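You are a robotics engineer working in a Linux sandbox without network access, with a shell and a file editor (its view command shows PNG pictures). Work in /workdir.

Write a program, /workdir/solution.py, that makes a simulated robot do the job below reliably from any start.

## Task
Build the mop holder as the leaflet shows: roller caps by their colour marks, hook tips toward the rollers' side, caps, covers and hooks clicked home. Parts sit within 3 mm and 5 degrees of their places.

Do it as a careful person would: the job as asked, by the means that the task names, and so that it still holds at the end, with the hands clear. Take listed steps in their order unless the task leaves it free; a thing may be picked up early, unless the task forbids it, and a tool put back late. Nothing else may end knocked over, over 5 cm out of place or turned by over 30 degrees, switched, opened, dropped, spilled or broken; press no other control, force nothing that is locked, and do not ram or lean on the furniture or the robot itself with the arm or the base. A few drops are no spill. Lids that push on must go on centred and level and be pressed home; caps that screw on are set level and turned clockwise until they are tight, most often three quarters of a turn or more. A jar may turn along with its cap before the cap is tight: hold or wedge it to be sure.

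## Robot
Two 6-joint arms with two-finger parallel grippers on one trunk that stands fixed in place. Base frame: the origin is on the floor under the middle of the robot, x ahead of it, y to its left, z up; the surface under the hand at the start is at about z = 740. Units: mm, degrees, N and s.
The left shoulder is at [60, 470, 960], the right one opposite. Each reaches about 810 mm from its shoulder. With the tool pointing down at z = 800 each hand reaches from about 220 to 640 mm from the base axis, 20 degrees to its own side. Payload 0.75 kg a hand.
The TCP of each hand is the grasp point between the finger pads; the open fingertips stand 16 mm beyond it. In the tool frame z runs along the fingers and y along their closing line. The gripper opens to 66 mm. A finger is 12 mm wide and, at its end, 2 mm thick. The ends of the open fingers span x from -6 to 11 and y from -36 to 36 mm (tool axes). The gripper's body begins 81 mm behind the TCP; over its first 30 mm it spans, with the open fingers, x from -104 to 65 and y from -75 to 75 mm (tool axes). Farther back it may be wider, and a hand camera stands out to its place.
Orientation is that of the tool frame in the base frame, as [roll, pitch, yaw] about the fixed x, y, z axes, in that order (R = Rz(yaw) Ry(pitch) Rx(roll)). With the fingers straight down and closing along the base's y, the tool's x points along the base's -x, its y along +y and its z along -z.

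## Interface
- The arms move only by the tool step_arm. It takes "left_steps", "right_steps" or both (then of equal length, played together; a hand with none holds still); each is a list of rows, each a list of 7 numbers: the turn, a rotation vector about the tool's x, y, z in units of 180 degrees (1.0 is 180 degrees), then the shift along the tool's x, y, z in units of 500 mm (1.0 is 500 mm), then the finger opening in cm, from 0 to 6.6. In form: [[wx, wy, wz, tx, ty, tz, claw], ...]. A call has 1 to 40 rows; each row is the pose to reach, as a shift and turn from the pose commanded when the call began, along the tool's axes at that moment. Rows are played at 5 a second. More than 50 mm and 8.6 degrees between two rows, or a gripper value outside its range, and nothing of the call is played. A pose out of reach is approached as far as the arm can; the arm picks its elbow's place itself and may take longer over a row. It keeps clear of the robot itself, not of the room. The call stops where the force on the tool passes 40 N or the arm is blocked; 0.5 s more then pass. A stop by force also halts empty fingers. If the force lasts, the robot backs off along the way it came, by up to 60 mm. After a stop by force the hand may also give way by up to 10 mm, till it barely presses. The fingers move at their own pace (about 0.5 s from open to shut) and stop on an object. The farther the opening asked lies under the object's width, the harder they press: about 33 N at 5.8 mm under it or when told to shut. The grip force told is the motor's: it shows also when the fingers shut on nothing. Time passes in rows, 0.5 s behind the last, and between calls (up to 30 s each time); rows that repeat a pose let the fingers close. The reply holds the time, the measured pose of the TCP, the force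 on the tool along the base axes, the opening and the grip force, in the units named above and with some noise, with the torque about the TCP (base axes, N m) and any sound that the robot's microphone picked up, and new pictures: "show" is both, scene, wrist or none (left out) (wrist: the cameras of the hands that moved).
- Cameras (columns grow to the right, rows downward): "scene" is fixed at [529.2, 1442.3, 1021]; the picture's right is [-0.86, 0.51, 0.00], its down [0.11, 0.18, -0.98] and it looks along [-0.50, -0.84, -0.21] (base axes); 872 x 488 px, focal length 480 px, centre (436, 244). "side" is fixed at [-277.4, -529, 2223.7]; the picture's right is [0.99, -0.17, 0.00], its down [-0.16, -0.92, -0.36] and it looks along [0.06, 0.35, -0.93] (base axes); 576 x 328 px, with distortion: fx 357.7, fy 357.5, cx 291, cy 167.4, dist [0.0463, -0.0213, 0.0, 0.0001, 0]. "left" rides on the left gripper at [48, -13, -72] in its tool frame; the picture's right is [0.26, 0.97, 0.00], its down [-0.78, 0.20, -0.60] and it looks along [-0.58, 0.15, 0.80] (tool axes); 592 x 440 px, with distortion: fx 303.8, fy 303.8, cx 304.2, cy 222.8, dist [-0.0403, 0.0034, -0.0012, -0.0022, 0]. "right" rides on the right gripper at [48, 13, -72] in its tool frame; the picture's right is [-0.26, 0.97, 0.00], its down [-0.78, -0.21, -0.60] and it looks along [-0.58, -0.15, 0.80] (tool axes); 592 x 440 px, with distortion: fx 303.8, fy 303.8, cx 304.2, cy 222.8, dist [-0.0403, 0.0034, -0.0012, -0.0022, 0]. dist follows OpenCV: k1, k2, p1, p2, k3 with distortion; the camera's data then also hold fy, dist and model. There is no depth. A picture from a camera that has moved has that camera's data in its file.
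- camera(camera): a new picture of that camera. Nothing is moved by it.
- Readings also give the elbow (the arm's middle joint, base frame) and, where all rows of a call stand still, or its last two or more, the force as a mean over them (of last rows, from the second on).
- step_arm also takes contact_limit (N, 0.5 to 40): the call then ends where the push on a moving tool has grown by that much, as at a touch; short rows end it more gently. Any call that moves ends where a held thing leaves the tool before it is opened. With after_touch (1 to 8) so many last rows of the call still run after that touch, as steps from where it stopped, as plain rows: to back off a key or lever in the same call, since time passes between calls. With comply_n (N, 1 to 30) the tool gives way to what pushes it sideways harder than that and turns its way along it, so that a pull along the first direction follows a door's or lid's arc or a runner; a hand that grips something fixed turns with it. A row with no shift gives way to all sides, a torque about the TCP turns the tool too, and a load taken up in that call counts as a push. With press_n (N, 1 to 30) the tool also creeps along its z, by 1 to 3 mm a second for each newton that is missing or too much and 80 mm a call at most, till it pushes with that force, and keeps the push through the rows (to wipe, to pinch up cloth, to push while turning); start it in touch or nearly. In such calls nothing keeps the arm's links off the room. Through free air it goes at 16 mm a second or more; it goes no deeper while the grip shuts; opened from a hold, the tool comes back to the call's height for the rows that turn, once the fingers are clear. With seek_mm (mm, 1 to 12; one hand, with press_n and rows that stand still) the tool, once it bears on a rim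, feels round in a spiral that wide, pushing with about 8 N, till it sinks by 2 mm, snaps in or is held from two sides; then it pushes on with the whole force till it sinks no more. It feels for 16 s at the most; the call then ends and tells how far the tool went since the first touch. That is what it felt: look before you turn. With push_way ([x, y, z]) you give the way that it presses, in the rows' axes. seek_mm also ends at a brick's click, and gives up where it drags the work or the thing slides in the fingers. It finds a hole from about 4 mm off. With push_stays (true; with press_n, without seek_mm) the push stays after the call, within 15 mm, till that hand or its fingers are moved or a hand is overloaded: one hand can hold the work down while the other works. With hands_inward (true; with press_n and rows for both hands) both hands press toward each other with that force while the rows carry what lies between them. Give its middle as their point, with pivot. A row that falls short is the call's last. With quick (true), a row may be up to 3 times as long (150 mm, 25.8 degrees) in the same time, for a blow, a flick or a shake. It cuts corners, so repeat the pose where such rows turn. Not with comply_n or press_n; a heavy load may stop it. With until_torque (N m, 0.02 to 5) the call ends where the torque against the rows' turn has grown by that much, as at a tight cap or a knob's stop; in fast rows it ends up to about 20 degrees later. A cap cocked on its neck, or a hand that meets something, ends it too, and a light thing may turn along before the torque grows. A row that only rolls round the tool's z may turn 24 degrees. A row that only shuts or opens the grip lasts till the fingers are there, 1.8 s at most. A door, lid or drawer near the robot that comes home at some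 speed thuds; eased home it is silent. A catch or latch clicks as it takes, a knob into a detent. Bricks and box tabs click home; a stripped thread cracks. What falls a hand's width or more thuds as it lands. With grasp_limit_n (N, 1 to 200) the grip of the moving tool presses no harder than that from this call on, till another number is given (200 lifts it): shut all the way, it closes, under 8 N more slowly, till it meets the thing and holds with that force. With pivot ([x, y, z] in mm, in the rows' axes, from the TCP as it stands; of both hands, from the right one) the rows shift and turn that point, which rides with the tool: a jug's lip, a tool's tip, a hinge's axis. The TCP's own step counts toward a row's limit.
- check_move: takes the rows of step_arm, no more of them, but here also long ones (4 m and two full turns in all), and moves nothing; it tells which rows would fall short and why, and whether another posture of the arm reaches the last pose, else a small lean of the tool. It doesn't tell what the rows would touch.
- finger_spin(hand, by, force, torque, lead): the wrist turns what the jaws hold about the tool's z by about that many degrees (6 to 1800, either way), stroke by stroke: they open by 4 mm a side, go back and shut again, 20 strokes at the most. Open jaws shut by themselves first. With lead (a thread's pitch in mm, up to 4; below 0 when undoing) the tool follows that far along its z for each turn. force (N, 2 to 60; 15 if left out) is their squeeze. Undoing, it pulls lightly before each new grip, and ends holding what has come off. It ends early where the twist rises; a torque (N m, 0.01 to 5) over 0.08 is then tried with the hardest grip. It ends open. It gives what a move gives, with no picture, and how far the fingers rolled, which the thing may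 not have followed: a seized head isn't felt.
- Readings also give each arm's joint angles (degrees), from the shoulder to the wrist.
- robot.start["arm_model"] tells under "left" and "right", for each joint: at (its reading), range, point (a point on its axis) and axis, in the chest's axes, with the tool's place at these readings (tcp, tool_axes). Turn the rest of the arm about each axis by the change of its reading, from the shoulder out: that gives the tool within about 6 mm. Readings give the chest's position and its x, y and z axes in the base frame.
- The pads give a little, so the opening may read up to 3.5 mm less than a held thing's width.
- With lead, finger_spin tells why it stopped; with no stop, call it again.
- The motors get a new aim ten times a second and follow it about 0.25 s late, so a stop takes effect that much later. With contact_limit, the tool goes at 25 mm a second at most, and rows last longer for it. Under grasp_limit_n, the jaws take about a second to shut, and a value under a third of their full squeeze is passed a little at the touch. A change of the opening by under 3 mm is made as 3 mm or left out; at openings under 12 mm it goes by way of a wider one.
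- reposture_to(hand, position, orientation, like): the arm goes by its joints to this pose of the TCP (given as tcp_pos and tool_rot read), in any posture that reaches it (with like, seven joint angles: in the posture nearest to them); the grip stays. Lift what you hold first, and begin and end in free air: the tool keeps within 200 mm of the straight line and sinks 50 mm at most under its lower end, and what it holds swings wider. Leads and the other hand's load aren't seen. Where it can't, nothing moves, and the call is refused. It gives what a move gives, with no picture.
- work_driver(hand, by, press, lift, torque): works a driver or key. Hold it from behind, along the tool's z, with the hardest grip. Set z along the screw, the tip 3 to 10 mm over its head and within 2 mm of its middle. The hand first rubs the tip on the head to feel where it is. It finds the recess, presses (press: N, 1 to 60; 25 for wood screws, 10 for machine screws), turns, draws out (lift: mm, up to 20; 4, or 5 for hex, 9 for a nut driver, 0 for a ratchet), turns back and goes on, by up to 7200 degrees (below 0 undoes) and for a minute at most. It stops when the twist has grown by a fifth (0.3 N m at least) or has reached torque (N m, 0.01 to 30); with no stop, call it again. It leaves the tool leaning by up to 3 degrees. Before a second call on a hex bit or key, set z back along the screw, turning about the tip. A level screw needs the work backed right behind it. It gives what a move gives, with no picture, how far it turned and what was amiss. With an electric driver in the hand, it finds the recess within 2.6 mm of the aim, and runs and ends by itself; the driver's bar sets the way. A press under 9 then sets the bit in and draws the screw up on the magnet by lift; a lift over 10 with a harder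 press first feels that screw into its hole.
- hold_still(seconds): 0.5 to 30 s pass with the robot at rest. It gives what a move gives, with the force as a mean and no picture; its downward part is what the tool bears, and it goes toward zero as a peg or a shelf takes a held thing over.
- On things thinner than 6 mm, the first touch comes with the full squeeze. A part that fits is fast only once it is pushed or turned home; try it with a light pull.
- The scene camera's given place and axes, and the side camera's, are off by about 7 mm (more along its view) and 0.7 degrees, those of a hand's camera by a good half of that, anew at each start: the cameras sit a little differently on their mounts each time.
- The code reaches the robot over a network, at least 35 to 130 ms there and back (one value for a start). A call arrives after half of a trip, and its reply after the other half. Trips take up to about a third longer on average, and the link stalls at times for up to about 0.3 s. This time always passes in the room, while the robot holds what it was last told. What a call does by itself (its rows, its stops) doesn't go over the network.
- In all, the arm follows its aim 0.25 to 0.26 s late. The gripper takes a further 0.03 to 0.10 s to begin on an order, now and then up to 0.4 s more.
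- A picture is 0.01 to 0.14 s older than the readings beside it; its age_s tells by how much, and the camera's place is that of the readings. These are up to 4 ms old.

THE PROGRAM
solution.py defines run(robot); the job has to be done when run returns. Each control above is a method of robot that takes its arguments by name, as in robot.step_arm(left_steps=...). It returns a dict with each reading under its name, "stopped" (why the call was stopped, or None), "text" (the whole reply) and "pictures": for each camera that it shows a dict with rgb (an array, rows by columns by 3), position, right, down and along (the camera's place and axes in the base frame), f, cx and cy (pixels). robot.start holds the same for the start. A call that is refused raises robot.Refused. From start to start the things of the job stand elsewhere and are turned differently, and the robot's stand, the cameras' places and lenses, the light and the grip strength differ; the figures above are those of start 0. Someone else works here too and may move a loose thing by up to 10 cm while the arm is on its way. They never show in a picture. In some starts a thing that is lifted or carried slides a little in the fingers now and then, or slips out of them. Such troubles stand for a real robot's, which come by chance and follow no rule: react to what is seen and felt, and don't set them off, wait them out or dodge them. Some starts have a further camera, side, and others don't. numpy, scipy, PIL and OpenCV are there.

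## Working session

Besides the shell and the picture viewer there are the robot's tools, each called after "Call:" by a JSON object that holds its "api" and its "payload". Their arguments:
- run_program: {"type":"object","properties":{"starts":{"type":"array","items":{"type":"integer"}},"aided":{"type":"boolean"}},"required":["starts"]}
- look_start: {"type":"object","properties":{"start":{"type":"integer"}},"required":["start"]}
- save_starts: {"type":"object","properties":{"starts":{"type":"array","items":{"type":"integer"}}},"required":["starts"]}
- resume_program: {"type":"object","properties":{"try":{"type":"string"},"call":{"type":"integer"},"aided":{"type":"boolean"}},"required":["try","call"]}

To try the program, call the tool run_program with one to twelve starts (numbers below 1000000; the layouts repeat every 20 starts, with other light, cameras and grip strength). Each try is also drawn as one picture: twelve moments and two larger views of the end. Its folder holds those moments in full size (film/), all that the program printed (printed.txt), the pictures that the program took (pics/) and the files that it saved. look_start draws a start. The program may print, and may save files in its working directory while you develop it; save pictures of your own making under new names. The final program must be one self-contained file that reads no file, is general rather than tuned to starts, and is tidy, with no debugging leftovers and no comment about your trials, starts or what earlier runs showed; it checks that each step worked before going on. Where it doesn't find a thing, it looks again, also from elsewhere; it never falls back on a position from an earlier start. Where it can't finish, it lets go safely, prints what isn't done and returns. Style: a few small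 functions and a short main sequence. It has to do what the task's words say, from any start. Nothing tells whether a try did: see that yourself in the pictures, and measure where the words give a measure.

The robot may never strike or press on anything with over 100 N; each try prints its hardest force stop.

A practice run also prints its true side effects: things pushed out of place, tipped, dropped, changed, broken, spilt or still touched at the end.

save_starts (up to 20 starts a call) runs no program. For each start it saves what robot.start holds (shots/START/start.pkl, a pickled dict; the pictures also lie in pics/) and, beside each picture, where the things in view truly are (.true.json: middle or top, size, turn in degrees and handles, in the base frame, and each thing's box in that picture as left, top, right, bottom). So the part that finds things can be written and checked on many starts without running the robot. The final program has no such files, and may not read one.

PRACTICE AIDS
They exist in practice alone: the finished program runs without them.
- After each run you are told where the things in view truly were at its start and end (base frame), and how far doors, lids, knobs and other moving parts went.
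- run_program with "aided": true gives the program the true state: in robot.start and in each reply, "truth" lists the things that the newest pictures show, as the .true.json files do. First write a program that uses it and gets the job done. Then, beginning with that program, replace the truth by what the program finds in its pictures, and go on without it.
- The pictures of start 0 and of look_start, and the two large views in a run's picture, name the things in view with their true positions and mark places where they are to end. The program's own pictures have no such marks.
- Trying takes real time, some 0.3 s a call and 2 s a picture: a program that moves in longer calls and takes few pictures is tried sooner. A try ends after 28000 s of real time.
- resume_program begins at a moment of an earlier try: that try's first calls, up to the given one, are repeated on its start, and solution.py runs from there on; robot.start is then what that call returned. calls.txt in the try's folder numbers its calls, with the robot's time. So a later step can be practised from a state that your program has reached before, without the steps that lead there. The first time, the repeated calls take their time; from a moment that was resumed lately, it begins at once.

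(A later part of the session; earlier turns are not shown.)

Call:
{"api": "run_program", "payload": {"starts": [2112,2113,2114,2115,2116,2117,2118,2119,2120,2121,2122,2123]}}

```text
start 2112: the program ran to its end; ended at 1172 s after 930 calls; force stops 0; side effects: none; picture: runs/052_start2112/film.png
truly, at the start (base frame, mm): mop holder plate middle [474.0, 8.0, 763.0], turned -99.0 degrees; rubber roller middle [270.0, 449.0, 756.0], turned -175.0 degrees; rubber roller middle [287.0, 388.0, 756.0], turned 91.0 degrees; rubber roller middle [310.0, 324.0, 756.0], turned -36.0 degrees; rubber roller middle [347.0, 438.0, 756.0], turned 91.0 degrees; rubber roller middle [347.0, 388.0, 756.0], turned 91.0 degrees; rubber roller middle [381.0, 334.0, 756.0], turned 155.0 degrees; spirit level middle [351.0, -431.0, 747.0], turned -129.0 degrees; red roller cap middle [487.0, 440.0, 752.0], turned 91.0 degrees; red roller cap middle [444.0, 413.0, 752.0], turned -41.0 degrees; blue roller cap middle [529.0, 336.0, 752.0], turned 163.0 degrees; blue roller cap middle [448.0, 333.0, 752.0], turned 151.0 degrees; green roller cap middle [526.0, 383.0, 752.0], turned 23.0 degrees; green roller cap middle [396.0, 387.0, 752.0], turned 117.0 degrees; cloth hook middle [308.0, -261.0, 755.0], turned -5.0 degrees; cloth hook middle [301.0, -349.0, 755.0], turned -172.0 degrees
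truly, at the end (base frame, mm): mop holder plate middle [373.0, 35.0, 763.0], turned -88.0 degrees; rubber roller middle [390.0, -105.0, 764.0], turned -126.0 degrees; rubber roller middle [385.0, 10.0, 764.0], turned -162.0 degrees; rubber roller middle [388.0, -55.0, 764.0], turned 165.0 degrees; rubber roller middle [379.0, 175.0, 764.0], turned 52.0 degrees; rubber roller middle [381.0, 125.0, 764.0], turned 63.0 degrees; rubber roller middle [384.0, 60.0, 764.0], turned 124.0 degrees; spirit level middle [399.0, -22.0, 759.0], turned 92.0 degrees; red roller cap middle [379.0, 175.0, 784.0], turned 48.0 degrees; red roller cap middle [381.0, 125.0, 784.0], turned -84.0 degrees; blue roller cap middle [384.0, 60.0, 784.0], turned 121.0 degrees; blue roller cap middle [386.0, 10.0, 784.0], turned 153.0 degrees; green roller cap middle [388.0, -55.0, 784.0], turned -84.0 degrees; green roller cap middle [390.0, -105.0, 784.0], turned -45.0 degrees; cloth hook middle [348.0, -24.0, 774.0], turned -88.0 degrees; cloth hook middle [353.0, -139.0, 774.0], turned -89.0 degrees

start 2113: the program ran to its end; ended at 1254 s after 995 calls; force stops 0; side effects: none; picture: runs/052_start2113/film.png
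truly, at the start (base frame, mm): mop holder plate middle [516.0, -27.0, 763.0], turned -88.0 degrees; rubber roller middle [340.0, 375.0, 756.0], turned 90.0 degrees; rubber roller middle [340.0, 325.0, 756.0], turned 90.0 degrees; rubber roller middle [344.0, 258.0, 756.0], turned -96.0 degrees; rubber roller middle [400.0, 375.0, 756.0], turned 90.0 degrees; rubber roller middle [434.0, 321.0, 756.0], turned -55.0 degrees; rubber roller middle [400.0, 275.0, 756.0], turned 90.0 degrees; spirit level middle [518.0, -348.0, 751.0], turned -153.0 degrees; red roller cap middle [584.0, 380.0, 752.0], turned -5.0 degrees; red roller cap middle [456.0, 388.0, 752.0], turned -90.0 degrees; blue roller cap middle [509.0, 228.0, 748.0], turned 151.0 degrees; blue roller cap middle [480.0, 275.0, 752.0], turned 90.0 degrees; green roller cap middle [540.0, 340.0, 752.0], turned -21.0 degrees; green roller cap middle [480.0, 325.0, 752.0], turned 90.0 degrees; cloth hook middle [345.0, -340.0, 755.0], turned 169.0 degrees; cloth hook middle [389.0, -389.0, 755.0], turned -77.0 degrees
truly, at the end (base frame, mm): mop holder plate middle [385.0, -6.0, 763.0], turned -88.0 degrees; rubber roller middle [402.0, -145.0, 764.0], turned 46.0 degrees; rubber roller middle [392.0, 134.0, 764.0], turned 77.0 degrees; rubber roller middle [398.0, -30.0, 764.0], turned -34.0 degrees; rubber roller middle [400.0, -95.0, 764.0], turned 31.0 degrees; rubber roller middle [396.0, 19.0, 764.0], turned -39.0 degrees; rubber roller middle [394.0, 84.0, 764.0], turned 61.0 degrees; spirit level middle [411.0, -62.0, 759.0], turned -88.0 degrees; red roller cap middle [392.0, 135.0, 784.0], turned -48.0 degrees; red roller cap middle [393.0, 85.0, 784.0], turned -73.0 degrees; blue roller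 cap middle [398.0, -30.0, 784.0], turned -176.0 degrees; blue roller cap middle [396.0, 20.0, 784.0], turned 61.0 degrees; green roller cap middle [402.0, -145.0, 784.0], turned -81.0 degrees; green roller cap middle [400.0, -95.0, 784.0], turned 31.0 degrees; cloth hook middle [360.0, -64.0, 774.0], turned -88.0 degrees; cloth hook middle [356.0, 51.0, 774.0], turned -88.0 degrees

start 2114: the program ran to its end; ended at 1200 s after 944 calls; force stops 0; side effects: none; picture: runs/052_start2114/film.png
truly, at the start (base frame, mm): mop holder plate middle [505.0, -24.0, 763.0], turned 51.0 degrees; rubber roller middle [388.0, 390.0, 756.0], turned 90.0 degrees; rubber roller middle [387.0, 340.0, 756.0], turned 90.0 degrees; rubber roller middle [387.0, 290.0, 756.0], turned 90.0 degrees; rubber roller middle [448.0, 390.0, 756.0], turned 90.0 degrees; rubber roller middle [447.0, 340.0, 756.0], turned 90.0 degrees; rubber roller middle [427.0, 225.0, 752.0], turned -39.0 degrees; spirit level middle [595.0, -348.0, 751.0], turned 22.0 degrees; red roller cap middle [600.0, 404.0, 752.0], turned -60.0 degrees; red roller cap middle [530.0, 409.0, 752.0], turned 57.0 degrees; blue roller cap middle [605.0, 269.0, 752.0], turned 68.0 degrees; blue roller cap middle [513.0, 293.0, 752.0], turned -143.0 degrees; green roller cap middle [587.0, 338.0, 752.0], turned 90.0 degrees; green roller cap middle [527.0, 339.0, 752.0], turned 90.0 degrees; cloth hook middle [416.0, -357.0, 755.0], turned -55.0 degrees; cloth hook middle [398.0, -413.0, 755.0], turned 144.0 degrees
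truly, at the end (base frame, mm): mop holder plate middle [432.0, -20.0, 763.0], turned 91.0 degrees; rubber roller middle [418.0, 70.0, 764.0], turned 31.0 degrees; rubber roller middle [417.0, 120.0, 764.0], turned 61.0 degrees; rubber roller middle [419.0, 5.0, 764.0], turned 136.0 degrees; rubber roller middle [421.0, -110.0, 764.0], turned 31.0 degrees; rubber roller middle [422.0, -160.0, 764.0], turned 31.0 degrees; rubber roller middle [420.0, -45.0, 764.0], turned -8.0 degrees; spirit level middle [407.0, 37.0, 759.0], turned 91.0 degrees; red roller cap middle [421.0, -110.0, 784.0], turned -43.0 degrees; red roller cap middle [422.0, -160.0, 784.0], turned -107.0 degrees; blue roller cap middle [419.0, 5.0, 784.0], turned 99.0 degrees; blue roller cap middle [420.0, -45.0, 784.0], turned 126.0 degrees; green roller cap middle [417.0, 120.0, 784.0], turned 61.0 degrees; green roller cap middle [418.0, 70.0, 784.0], turned 62.0 degrees; cloth hook middle [457.0, 38.0, 774.0], turned 92.0 degrees; cloth hook middle [455.0, 153.0, 774.0], turned 90.0 degrees

start 2115: the program ran to its end; ended at 1281 s after 1004 calls; force stops 0; side effects: none; picture: runs/052_start2115/film.png
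truly, at the start (base frame, mm): mop holder plate middle [484.0, -84.0, 763.0], turned -76.0 degrees; rubber roller middle [340.0, 325.0, 756.0], turned 90.0 degrees; rubber roller middle [318.0, 284.0, 756.0], turned 93.0 degrees; rubber roller middle [328.0, 229.0, 756.0], turned 147.0 degrees; rubber roller middle [400.0, 325.0, 756.0], turned 90.0 degrees; rubber roller middle [400.0, 275.0, 756.0], turned 90.0 degrees; rubber roller middle [400.0, 225.0, 756.0], turned 90.0 degrees; spirit level middle [544.0, -439.0, 751.0], turned -139.0 degrees; red roller cap middle [573.0, 340.0, 752.0], turned -41.0 degrees; red roller cap middle [446.0, 334.0, 752.0], turned 67.0 degrees; blue roller cap middle [511.0, 174.0, 748.0], turned 179.0 degrees; blue roller cap middle [450.0, 204.0, 752.0], turned -6.0 degrees; green roller cap middle [566.0, 248.0, 752.0], turned -77.0 degrees; green roller cap middle [480.0, 275.0, 752.0], turned 90.0 degrees; cloth hook middle [356.0, -403.0, 755.0], turned -110.0 degrees; cloth hook middle [347.0, -482.0, 755.0], turned -173.0 degrees
truly, at the end (base frame, mm): mop holder plate middle [388.0, -70.0, 763.0], turned -89.0 degrees; rubber roller middle [400.0, -94.0, 764.0], turned 75.0 degrees; rubber roller middle [402.0, -210.0, 764.0], turned 5.0 degrees; rubber roller middle [399.0, 70.0, 764.0], turned 133.0 degrees; rubber roller middle [401.0, -160.0, 764.0], turned 45.0 degrees; rubber roller middle [400.0, -44.0, 764.0], turned 166.0 degrees; rubber roller middle [399.0, 20.0, 764.0], turned 75.0 degrees; spirit level middle [413.0, -127.0, 759.0], turned -89.0 degrees; red roller cap middle [399.0, 21.0, 784.0], turned -12.0 degrees; red roller cap middle [399.0, 71.0, 784.0], turned 83.0 degrees; blue roller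 cap middle [400.0, -94.0, 784.0], turned -150.0 degrees; blue roller cap middle [400.0, -44.0, 784.0], turned 24.0 degrees; green roller cap middle [402.0, -209.0, 784.0], turned -121.0 degrees; green roller cap middle [401.0, -159.0, 784.0], turned 44.0 degrees; cloth hook middle [361.0, -12.0, 774.0], turned -90.0 degrees; cloth hook middle [363.0, -242.0, 774.0], turned -91.0 degrees

start 2116: the program ran to its end; ended at 1307 s after 1037 calls; force stops 0; side effects: none; picture: runs/052_start2116/film.png
truly, at the start (base frame, mm): mop holder plate middle [541.0, -78.0, 763.0], turned -105.0 degrees; rubber roller middle [346.0, 306.0, 756.0], turned 92.0 degrees; rubber roller middle [348.0, 256.0, 756.0], turned 92.0 degrees; rubber roller middle [350.0, 206.0, 756.0], turned 92.0 degrees; rubber roller middle [406.0, 309.0, 756.0], turned 92.0 degrees; rubber roller middle [408.0, 259.0, 756.0], turned 92.0 degrees; rubber roller middle [436.0, 217.0, 756.0], turned 96.0 degrees; spirit level middle [451.0, -475.0, 751.0], turned 7.0 degrees; red roller cap middle [546.0, 314.0, 752.0], turned 92.0 degrees; red roller cap middle [477.0, 304.0, 752.0], turned -11.0 degrees; blue roller cap middle [590.0, 234.0, 752.0], turned 163.0 degrees; blue roller cap middle [490.0, 212.0, 752.0], turned 92.0 degrees; green roller cap middle [535.0, 278.0, 752.0], turned 97.0 degrees; green roller cap middle [488.0, 262.0, 752.0], turned 92.0 degrees; cloth hook middle [361.0, -361.0, 755.0], turned -12.0 degrees; cloth hook middle [388.0, -471.0, 755.0], turned 65.0 degrees
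truly, at the end (base frame, mm): mop holder plate middle [383.0, -83.0, 763.0], turned -90.0 degrees; rubber roller middle [395.0, -223.0, 764.0], turned 32.0 degrees; rubber roller middle [395.0, -174.0, 764.0], turned 47.0 degrees; rubber roller middle [395.0, -59.0, 764.0], turned -27.0 degrees; rubber roller middle [395.0, -108.0, 764.0], turned 77.0 degrees; rubber roller middle [396.0, 56.0, 764.0], turned 77.0 degrees; rubber roller middle [395.0, 7.0, 764.0], turned 67.0 degrees; spirit level middle [407.0, -141.0, 759.0], turned 90.0 degrees; red roller cap middle [395.0, 7.0, 784.0], turned 47.0 degrees; red roller cap middle [395.0, 57.0, 784.0], turned -41.0 degrees; blue roller cap middle [395.0, -108.0, 784.0], turned 103.0 degrees; blue roller cap middle [395.0, -58.0, 784.0], turned 109.0 degrees; green roller cap middle [395.0, -223.0, 784.0], turned 22.0 degrees; green roller cap middle [395.0, -173.0, 784.0], turned 46.0 degrees; cloth hook middle [356.0, -256.0, 774.0], turned -92.0 degrees; cloth hook middle [357.0, 89.0, 774.0], turned -90.0 degrees

start 2117: the program ran to its end; ended at 1261 s after 1023 calls; force stops 0; side effects: none; picture: runs/052_start2117/film.png
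truly, at the start (base frame, mm): mop holder plate middle [595.0, -73.0, 763.0], turned -90.0 degrees; rubber roller middle [392.0, 332.0, 756.0], turned 89.0 degrees; rubber roller middle [391.0, 282.0, 756.0], turned 89.0 degrees; rubber roller middle [391.0, 232.0, 756.0], turned 89.0 degrees; rubber roller middle [452.0, 331.0, 756.0], turned 89.0 degrees; rubber roller middle [451.0, 281.0, 756.0], turned 89.0 degrees; rubber roller middle [451.0, 231.0, 756.0], turned 89.0 degrees; spirit level middle [605.0, -425.0, 751.0], turned -78.0 degrees; red roller cap middle [633.0, 304.0, 752.0], turned 180.0 degrees; red roller cap middle [499.0, 321.0, 752.0], turned -70.0 degrees; blue roller cap middle [629.0, 251.0, 752.0], turned 0.0 degrees; blue roller cap middle [508.0, 177.0, 748.0], turned -124.0 degrees; green roller cap middle [591.0, 280.0, 752.0], turned 89.0 degrees; green roller cap middle [531.0, 280.0, 752.0], turned 89.0 degrees; cloth hook middle [396.0, -385.0, 766.0], turned -84.0 degrees; cloth hook middle [396.0, -465.0, 766.0], turned -100.0 degrees
truly, at the end (base frame, mm): mop holder plate middle [438.0, -66.0, 763.0], turned -89.0 degrees; rubber roller middle [452.0, -206.0, 764.0], turned 17.0 degrees; rubber roller middle [451.0, -157.0, 764.0], turned 18.0 degrees; rubber roller middle [450.0, -91.0, 764.0], turned 75.0 degrees; rubber roller middle [449.0, -41.0, 764.0], turned -44.0 degrees; rubber roller middle [448.0, 23.0, 764.0], turned 121.0 degrees; rubber roller middle [447.0, 73.0, 764.0], turned 65.0 degrees; spirit level middle [463.0, -124.0, 759.0], turned 91.0 degrees; red roller cap middle [448.0, 24.0, 784.0], turned 137.0 degrees; red roller cap middle [447.0, 74.0, 784.0], turned -98.0 degrees; blue roller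 cap middle [449.0, -41.0, 784.0], turned -58.0 degrees; blue roller cap middle [450.0, -91.0, 784.0], turned -108.0 degrees; green roller cap middle [452.0, -206.0, 784.0], turned 16.0 degrees; green roller cap middle [451.0, -156.0, 784.0], turned 17.0 degrees; cloth hook middle [410.0, -9.0, 774.0], turned -89.0 degrees; cloth hook middle [408.0, 105.0, 774.0], turned -89.0 degrees

start 2118: the program ran to its end; ended at 1250 s after 943 calls; force stops 0; side effects: none; picture: runs/052_start2118/film.png
truly, at the start (base frame, mm): mop holder plate middle [542.0, -34.0, 763.0], turned -94.0 degrees; rubber roller middle [333.0, 389.0, 756.0], turned 89.0 degrees; rubber roller middle [332.0, 339.0, 756.0], turned 89.0 degrees; rubber roller middle [336.0, 297.0, 756.0], turned 172.0 degrees; rubber roller middle [393.0, 388.0, 756.0], turned 89.0 degrees; rubber roller middle [392.0, 338.0, 756.0], turned 89.0 degrees; rubber roller middle [391.0, 288.0, 756.0], turned 89.0 degrees; spirit level middle [527.0, -414.0, 751.0], turned 81.0 degrees; red roller cap middle [571.0, 405.0, 752.0], turned -87.0 degrees; red roller cap middle [437.0, 404.0, 752.0], turned -23.0 degrees; blue roller cap middle [534.0, 265.0, 752.0], turned -154.0 degrees; blue roller cap middle [481.0, 236.0, 748.0], turned 28.0 degrees; green roller cap middle [576.0, 337.0, 752.0], turned -48.0 degrees; green roller cap middle [444.0, 328.0, 752.0], turned -14.0 degrees; cloth hook middle [353.0, -355.0, 755.0], turned -8.0 degrees; cloth hook middle [386.0, -403.0, 755.0], turned 39.0 degrees
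truly, at the end (base frame, mm): mop holder plate middle [381.0, -17.0, 763.0], turned -88.0 degrees; rubber roller middle [398.0, -156.0, 764.0], turned 18.0 degrees; rubber roller middle [396.0, -107.0, 764.0], turned 31.0 degrees; rubber roller middle [395.0, -41.0, 764.0], turned -126.0 degrees; rubber roller middle [392.0, 9.0, 764.0], turned 107.0 degrees; rubber roller middle [390.0, 73.0, 764.0], turned 61.0 degrees; rubber roller middle [389.0, 123.0, 764.0], turned 62.0 degrees; spirit level middle [407.0, -74.0, 759.0], turned 92.0 degrees; red roller cap middle [390.0, 74.0, 784.0], turned -55.0 degrees; red roller cap middle [389.0, 124.0, 784.0], turned 27.0 degrees; blue roller cap middle [394.0, -41.0, 784.0], turned -122.0 degrees; blue roller cap middle [393.0, 9.0, 784.0], turned 60.0 degrees; green roller cap middle [398.0, -156.0, 784.0], turned -123.0 degrees; green roller cap middle [396.0, -106.0, 784.0], turned -71.0 degrees; cloth hook middle [357.0, -75.0, 774.0], turned -89.0 degrees; cloth hook middle [353.0, 40.0, 774.0], turned -88.0 degrees

start 2119: the program ran to its end; ended at 1245 s after 1024 calls; force stops 0; side effects: none; picture: runs/052_start2119/film.png
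truly, at the start (base frame, mm): mop holder plate middle [507.0, -28.0, 763.0], turned -87.0 degrees; rubber roller middle [290.0, 375.0, 756.0], turned 90.0 degrees; rubber roller middle [290.0, 325.0, 756.0], turned 90.0 degrees; rubber roller middle [290.0, 275.0, 756.0], turned 90.0 degrees; rubber roller middle [350.0, 375.0, 756.0], turned 90.0 degrees; rubber roller middle [350.0, 325.0, 756.0], turned 90.0 degrees; rubber roller middle [327.0, 224.0, 752.0], turned -85.0 degrees; spirit level middle [345.0, -444.0, 751.0], turned 159.0 degrees; red roller cap middle [514.0, 365.0, 752.0], turned -136.0 degrees; red roller cap middle [440.0, 396.0, 752.0], turned -25.0 degrees; blue roller cap middle [521.0, 259.0, 752.0], turned 93.0 degrees; blue roller cap middle [430.0, 275.0, 752.0], turned 90.0 degrees; green roller cap middle [531.0, 312.0, 752.0], turned -157.0 degrees; green roller cap middle [403.0, 331.0, 752.0], turned 21.0 degrees; cloth hook middle [286.0, -303.0, 755.0], turned 19.0 degrees; cloth hook middle [296.0, -415.0, 766.0], turned -100.0 degrees
truly, at the end (base frame, mm): mop holder plate middle [360.0, -12.0, 763.0], turned -88.0 degrees; rubber roller middle [376.0, -152.0, 764.0], turned 106.0 degrees; rubber roller middle [374.0, -101.0, 764.0], turned 32.0 degrees; rubber roller middle [373.0, -36.0, 764.0], turned -178.0 degrees; rubber roller middle [369.0, 79.0, 764.0], turned 46.0 degrees; rubber roller middle [368.0, 129.0, 764.0], turned 76.0 degrees; rubber roller middle [372.0, 13.0, 764.0], turned -53.0 degrees; red roller cap middle [368.0, 128.0, 784.0], turned -164.0 degrees; red roller cap middle [370.0, 78.0, 784.0], turned 7.0 degrees; blue roller cap middle [373.0, -37.0, 784.0], turned 111.0 degrees; blue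 roller cap middle [371.0, 13.0, 784.0], turned 61.0 degrees; green roller cap middle [376.0, -152.0, 784.0], turned 131.0 degrees; green roller cap middle [374.0, -102.0, 784.0], turned -36.0 degrees; cloth hook middle [335.0, -70.0, 774.0], turned -89.0 degrees; cloth hook middle [329.0, 160.0, 774.0], turned -88.0 degrees; cloth hook middle [338.0, -185.0, 774.0], turned -90.0 degrees

start 2120: the program ran to its end; ended at 1251 s after 950 calls; force stops 0; side effects: none; picture: runs/052_start2120/film.png
truly, at the start (base frame, mm): mop holder plate middle [427.0, -80.0, 763.0], turned -94.0 degrees; rubber roller middle [290.0, 325.0, 756.0], turned 90.0 degrees; rubber roller middle [290.0, 275.0, 756.0], turned 90.0 degrees; rubber roller middle [290.0, 225.0, 756.0], turned 90.0 degrees; rubber roller middle [365.0, 342.0, 756.0], turned 143.0 degrees; rubber roller middle [335.0, 276.0, 756.0], turned 8.0 degrees; rubber roller middle [350.0, 225.0, 756.0], turned 90.0 degrees; spirit level middle [444.0, -530.0, 747.0], turned 176.0 degrees; red roller cap middle [490.0, 325.0, 752.0], turned 90.0 degrees; red roller cap middle [430.0, 325.0, 752.0], turned 90.0 degrees; blue roller cap middle [495.0, 176.0, 748.0], turned 105.0 degrees; blue roller cap middle [400.0, 213.0, 752.0], turned -95.0 degrees; green roller cap middle [524.0, 270.0, 752.0], turned -152.0 degrees; green roller cap middle [430.0, 275.0, 752.0], turned 90.0 degrees; cloth hook middle [310.0, -377.0, 755.0], turned -173.0 degrees; cloth hook middle [297.0, -437.0, 755.0], turned -122.0 degrees
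truly, at the end (base frame, mm): mop holder plate middle [371.0, 99.0, 763.0], turned -92.0 degrees; rubber roller middle [389.0, 238.0, 764.0], turned 56.0 degrees; rubber roller middle [380.0, 8.0, 764.0], turned -168.0 degrees; rubber roller middle [384.0, 123.0, 764.0], turned 73.0 degrees; rubber roller middle [386.0, 188.0, 764.0], turned 92.0 degrees; rubber roller middle [378.0, -41.0, 764.0], turned -161.0 degrees; rubber roller middle [382.0, 73.0, 764.0], turned 57.0 degrees; spirit level middle [394.0, 40.0, 759.0], turned -92.0 degrees; red roller cap middle [387.0, 188.0, 784.0], turned 40.0 degrees; red roller cap middle [389.0, 238.0, 784.0], turned 55.0 degrees; blue roller cap middle [382.0, 73.0, 784.0], turned 87.0 degrees; blue roller cap middle [384.0, 123.0, 784.0], turned -85.0 degrees; green roller cap middle [380.0, 8.0, 784.0], turned 157.0 degrees; green roller cap middle [378.0, -42.0, 784.0], turned 101.0 degrees; cloth hook middle [338.0, -73.0, 774.0], turned -93.0 degrees; cloth hook middle [342.0, 42.0, 774.0], turned -92.0 degrees

start 2121: the program ran to its end; ended at 1022 s after 835 calls; force stops 0; side effects: none; picture: runs/052_start2121/film.png
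truly, at the start (base frame, mm): mop holder plate middle [548.0, 14.0, 763.0], turned -100.0 degrees; rubber roller middle [319.0, 407.0, 756.0], turned 63.0 degrees; rubber roller middle [340.0, 350.0, 756.0], turned 97.0 degrees; rubber roller middle [346.0, 301.0, 756.0], turned 97.0 degrees; rubber roller middle [422.0, 408.0, 756.0], turned 103.0 degrees; rubber roller middle [400.0, 358.0, 756.0], turned 97.0 degrees; rubber roller middle [406.0, 308.0, 756.0], turned 97.0 degrees; spirit level middle [535.0, -268.0, 751.0], turned -19.0 degrees; red roller cap middle [533.0, 424.0, 752.0], turned 97.0 degrees; red roller cap middle [473.0, 417.0, 752.0], turned 97.0 degrees; blue roller cap middle [511.0, 330.0, 752.0], turned -149.0 degrees; blue roller cap middle [466.0, 306.0, 752.0], turned 162.0 degrees; green roller cap middle [566.0, 383.0, 752.0], turned -136.0 degrees; green roller cap middle [482.0, 381.0, 752.0], turned -160.0 degrees; cloth hook middle [330.0, -292.0, 766.0], turned -82.0 degrees; cloth hook middle [333.0, -372.0, 766.0], turned -98.0 degrees
truly, at the end (base frame, mm): mop holder plate middle [386.0, 5.0, 763.0], turned -88.0 degrees; rubber roller middle [402.0, -135.0, 764.0], turned 95.0 degrees; rubber roller middle [396.0, 95.0, 764.0], turned 69.0 degrees; rubber roller middle [401.0, -85.0, 764.0], turned -60.0 degrees; rubber roller middle [399.0, -19.0, 764.0], turned -14.0 degrees; rubber roller middle [395.0, 145.0, 764.0], turned 67.0 degrees; rubber roller middle [397.0, 30.0, 764.0], turned 69.0 degrees; spirit level middle [412.0, -52.0, 759.0], turned 92.0 degrees; red roller cap middle [395.0, 145.0, 784.0], turned 55.0 degrees; blue roller cap middle [398.0, 30.0, 784.0], turned -178.0 degrees; blue roller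 cap middle [399.0, -20.0, 784.0], turned 151.0 degrees; green roller cap middle [401.0, -85.0, 784.0], turned 122.0 degrees; green roller cap middle [402.0, -135.0, 784.0], turned 141.0 degrees; cloth hook middle [355.0, 177.0, 774.0], turned -88.0 degrees; cloth hook middle [358.0, 62.0, 774.0], turned -89.0 degrees; cloth hook middle [361.0, -53.0, 774.0], turned -89.0 degrees

start 2122: the program ran to its end; ended at 1370 s after 1027 calls; force stops 0; side effects: none; picture: runs/052_start2122/film.png
truly, at the start (base frame, mm): mop holder plate middle [475.0, -92.0, 763.0], turned -78.0 degrees; rubber roller middle [316.0, 311.0, 756.0], turned -2.0 degrees; rubber roller middle [339.0, 267.0, 756.0], turned 96.0 degrees; rubber roller middle [323.0, 199.0, 756.0], turned 37.0 degrees; rubber roller middle [393.0, 323.0, 756.0], turned 96.0 degrees; rubber roller middle [398.0, 273.0, 756.0], turned 96.0 degrees; rubber roller middle [404.0, 224.0, 756.0], turned 96.0 degrees; spirit level middle [535.0, -502.0, 751.0], turned -94.0 degrees; red roller cap middle [550.0, 323.0, 752.0], turned -148.0 degrees; red roller cap middle [472.0, 332.0, 752.0], turned 96.0 degrees; blue roller cap middle [543.0, 239.0, 752.0], turned 96.0 degrees; blue roller cap middle [441.0, 243.0, 752.0], turned -2.0 degrees; green roller cap middle [580.0, 277.0, 752.0], turned 97.0 degrees; green roller cap middle [478.0, 282.0, 752.0], turned 96.0 degrees; cloth hook middle [340.0, -396.0, 755.0], turned 21.0 degrees; cloth hook middle [350.0, -453.0, 755.0], turned -149.0 degrees
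truly, at the end (base frame, mm): mop holder plate middle [390.0, -74.0, 763.0], turned -90.0 degrees; rubber roller middle [402.0, -163.0, 764.0], turned -62.0 degrees; rubber roller middle [402.0, -99.0, 764.0], turned -39.0 degrees; rubber roller middle [401.0, -214.0, 764.0], turned -98.0 degrees; rubber roller middle [402.0, -49.0, 764.0], turned -24.0 degrees; rubber roller middle [403.0, 16.0, 764.0], turned 82.0 degrees; rubber roller middle [403.0, 66.0, 764.0], turned 81.0 degrees; spirit level middle [413.0, -131.0, 759.0], turned -90.0 degrees; red roller cap middle [403.0, 66.0, 784.0], turned -179.0 degrees; red roller cap middle [403.0, 16.0, 784.0], turned 51.0 degrees; blue roller cap middle [402.0, -99.0, 784.0], turned 20.0 degrees; blue roller cap middle [402.0, -49.0, 784.0], turned -93.0 degrees; green roller cap middle [401.0, -214.0, 784.0], turned 36.0 degrees; green roller cap middle [402.0, -164.0, 784.0], turned 36.0 degrees; cloth hook middle [365.0, 99.0, 774.0], turned -90.0 degrees; cloth hook middle [363.0, -131.0, 774.0], turned -91.0 degrees

start 2123: the program ran to its end; ended at 1274 s after 983 calls; force stops 0; side effects: none; picture: runs/052_start2123/film.png
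truly, at the start (base frame, mm): mop holder plate middle [491.0, -85.0, 763.0], turned 65.0 degrees; rubber roller middle [333.0, 314.0, 756.0], turned 91.0 degrees; rubber roller middle [334.0, 264.0, 756.0], turned 91.0 degrees; rubber roller middle [312.0, 208.0, 756.0], turned 156.0 degrees; rubber roller middle [421.0, 321.0, 756.0], turned 64.0 degrees; rubber roller middle [394.0, 264.0, 756.0], turned 91.0 degrees; rubber roller middle [429.0, 213.0, 756.0], turned -13.0 degrees; spirit level middle [539.0, -507.0, 751.0], turned 179.0 degrees; red roller cap middle [575.0, 329.0, 752.0], turned 44.0 degrees; red roller cap middle [501.0, 327.0, 752.0], turned -108.0 degrees; blue roller cap middle [573.0, 217.0, 752.0], turned 85.0 degrees; blue roller cap middle [474.0, 215.0, 752.0], turned 91.0 degrees; green roller cap middle [562.0, 264.0, 752.0], turned -114.0 degrees; green roller cap middle [474.0, 265.0, 752.0], turned 91.0 degrees; cloth hook middle [372.0, -371.0, 755.0], turned 81.0 degrees; cloth hook middle [380.0, -472.0, 755.0], turned -18.0 degrees
truly, at the end (base frame, mm): mop holder plate middle [361.0, -72.0, 763.0], turned 92.0 degrees; rubber roller middle [343.0, 68.0, 764.0], turned 62.0 degrees; rubber roller middle [349.0, -47.0, 764.0], turned -28.0 degrees; rubber roller middle [345.0, 18.0, 764.0], turned 128.0 degrees; rubber roller middle [350.0, -97.0, 764.0], turned -117.0 degrees; rubber roller middle [355.0, -212.0, 764.0], turned 33.0 degrees; rubber roller middle [353.0, -162.0, 764.0], turned -55.0 degrees; spirit level middle [335.0, -16.0, 759.0], turned -88.0 degrees; red roller cap middle [353.0, -162.0, 784.0], turned -14.0 degrees; red roller cap middle [355.0, -212.0, 784.0], turned -136.0 degrees; blue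 roller cap middle [350.0, -97.0, 784.0], turned 12.0 degrees; blue roller cap middle [348.0, -47.0, 784.0], turned 62.0 degrees; green roller cap middle [343.0, 68.0, 784.0], turned -156.0 degrees; green roller cap middle [345.0, 18.0, 784.0], turned 62.0 degrees; cloth hook middle [395.0, -243.0, 774.0], turned 92.0 degrees; cloth hook middle [391.0, -128.0, 774.0], turned 92.0 degrees
```

```bash
cd /workdir && cmp solution.py bak/solution_final_052.py && echo same; ls -d runs/052*; for d in runs/052*; do echo $d $(wc -c < $d/printed.txt) $(grep -c reposture $d/calls.txt) $(wc -l < $d/calls.txt); done; cat /tmp/last.py; cat /tmp/seq.py
```

```text
same
runs/052_start2112
runs/052_start2113
runs/052_start2114
runs/052_start2115
runs/052_start2116
runs/052_start2117
runs/052_start2118
runs/052_start2119
runs/052_start2120
runs/052_start2121
runs/052_start2122
runs/052_start2123
runs/052_start2112 0 2 930
runs/052_start2113 0 3 995
runs/052_start2114 0 2 944
runs/052_start2115 0 2 1004
runs/052_start2116 0 2 1037
runs/052_start2117 0 2 1023
runs/052_start2118 0 2 943
runs/052_start2119 0 2 1024
runs/052_start2120 0 2 950
runs/052_start2121 0 2 835
runs/052_start2122 0 2 1027
runs/052_start2123 0 2 983
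import sys, glob, os, cv2, numpy as np
rows=[]
for d in sys.argv[2:]:
    fs=sorted(glob.glob(d+'/pics/*.png'), key=lambda f:int(os.path.basename(f).split('_')[0]))
    fs=[f for f in fs if 'left' in f or 'right' in f]
    n=[int(os.path.basename(f).split('_')[0]) for f in fs]
    fs=[f for f,a,b in zip(fs[1:],n,n[1:]) if b-a>=17][-6:]
    row=[]
    for f in fs:
        im=cv2.imread(f)[:300,90:494]
        im=cv2.resize((255*(im/255.)**.75).astype(np.uint8),(296,220),interpolation=cv2.INTER_AREA)
        cv2.putText(im,d[-4:]+' '+os.path.basename(f)[:-4],(3,14),0,.45,(0,255,255),1); row.append(im)
    rows.append(np.hstack(row))
cv2.imwrite(sys.argv[1],np.vstack(rows))
import sys, glob, os, cv2, numpy as np
ims=[]
for a in sys.argv[2:]:
    if 'start' in a: d='runs/'+a; continue
    lo,hi=map(int,(a.split('-')+[a])[:2])
    for f in sorted(glob.glob(d+'/pics/*.png'), key=lambda f:int(os.path.basename(f).split('_')[0])):
        if lo<=int(os.path.basename(f).split('_')[0])<=hi and ('left' in f or 'right' in f):
            im=cv2.resize((255*(cv2.imread(f)/255.)**.8).astype(np.uint8),(296,220),interpolation=cv2.INTER_AREA)
            cv2.putText(im,d[-4:]+' '+os.path.basename(f)[:-4],(3,14),0,.45,(0,255,255),1); ims.append(im)
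ims+=[ims[0]*0]*(-len(ims)%6)
cv2.imwrite(sys.argv[1],np.vstack([np.hstack(ims[k:k+6]) for k in range(0,len(ims),6)]))
```

```bash
cd /workdir && python3 /tmp/last.py v/a.png runs/052_start211{2,3,4,5,6,7} && python3 /tmp/last.py v/b.png runs/052_start21{18,19,20,21,22,23}; ls runs/052_start2120 runs/052_start2120/film; grep -n reposture runs/052_start2113/calls.txt
```

```text
runs/052_start2120:
calls.txt
film
film.png
pics
printed.txt
solution.py

runs/052_start2120/film:
00_0s.png
01_48s.png
02_81s.png
03_134s.png
04_213s.png
05_293s.png
06_452s.png
07_590s.png
08_729s.png
09_902s.png
10_1056s.png
11_1251s.png
1:1 0.8 s reposture_to
2:2 1.6 s reposture_to
771:771 955.5 s reposture_to
```

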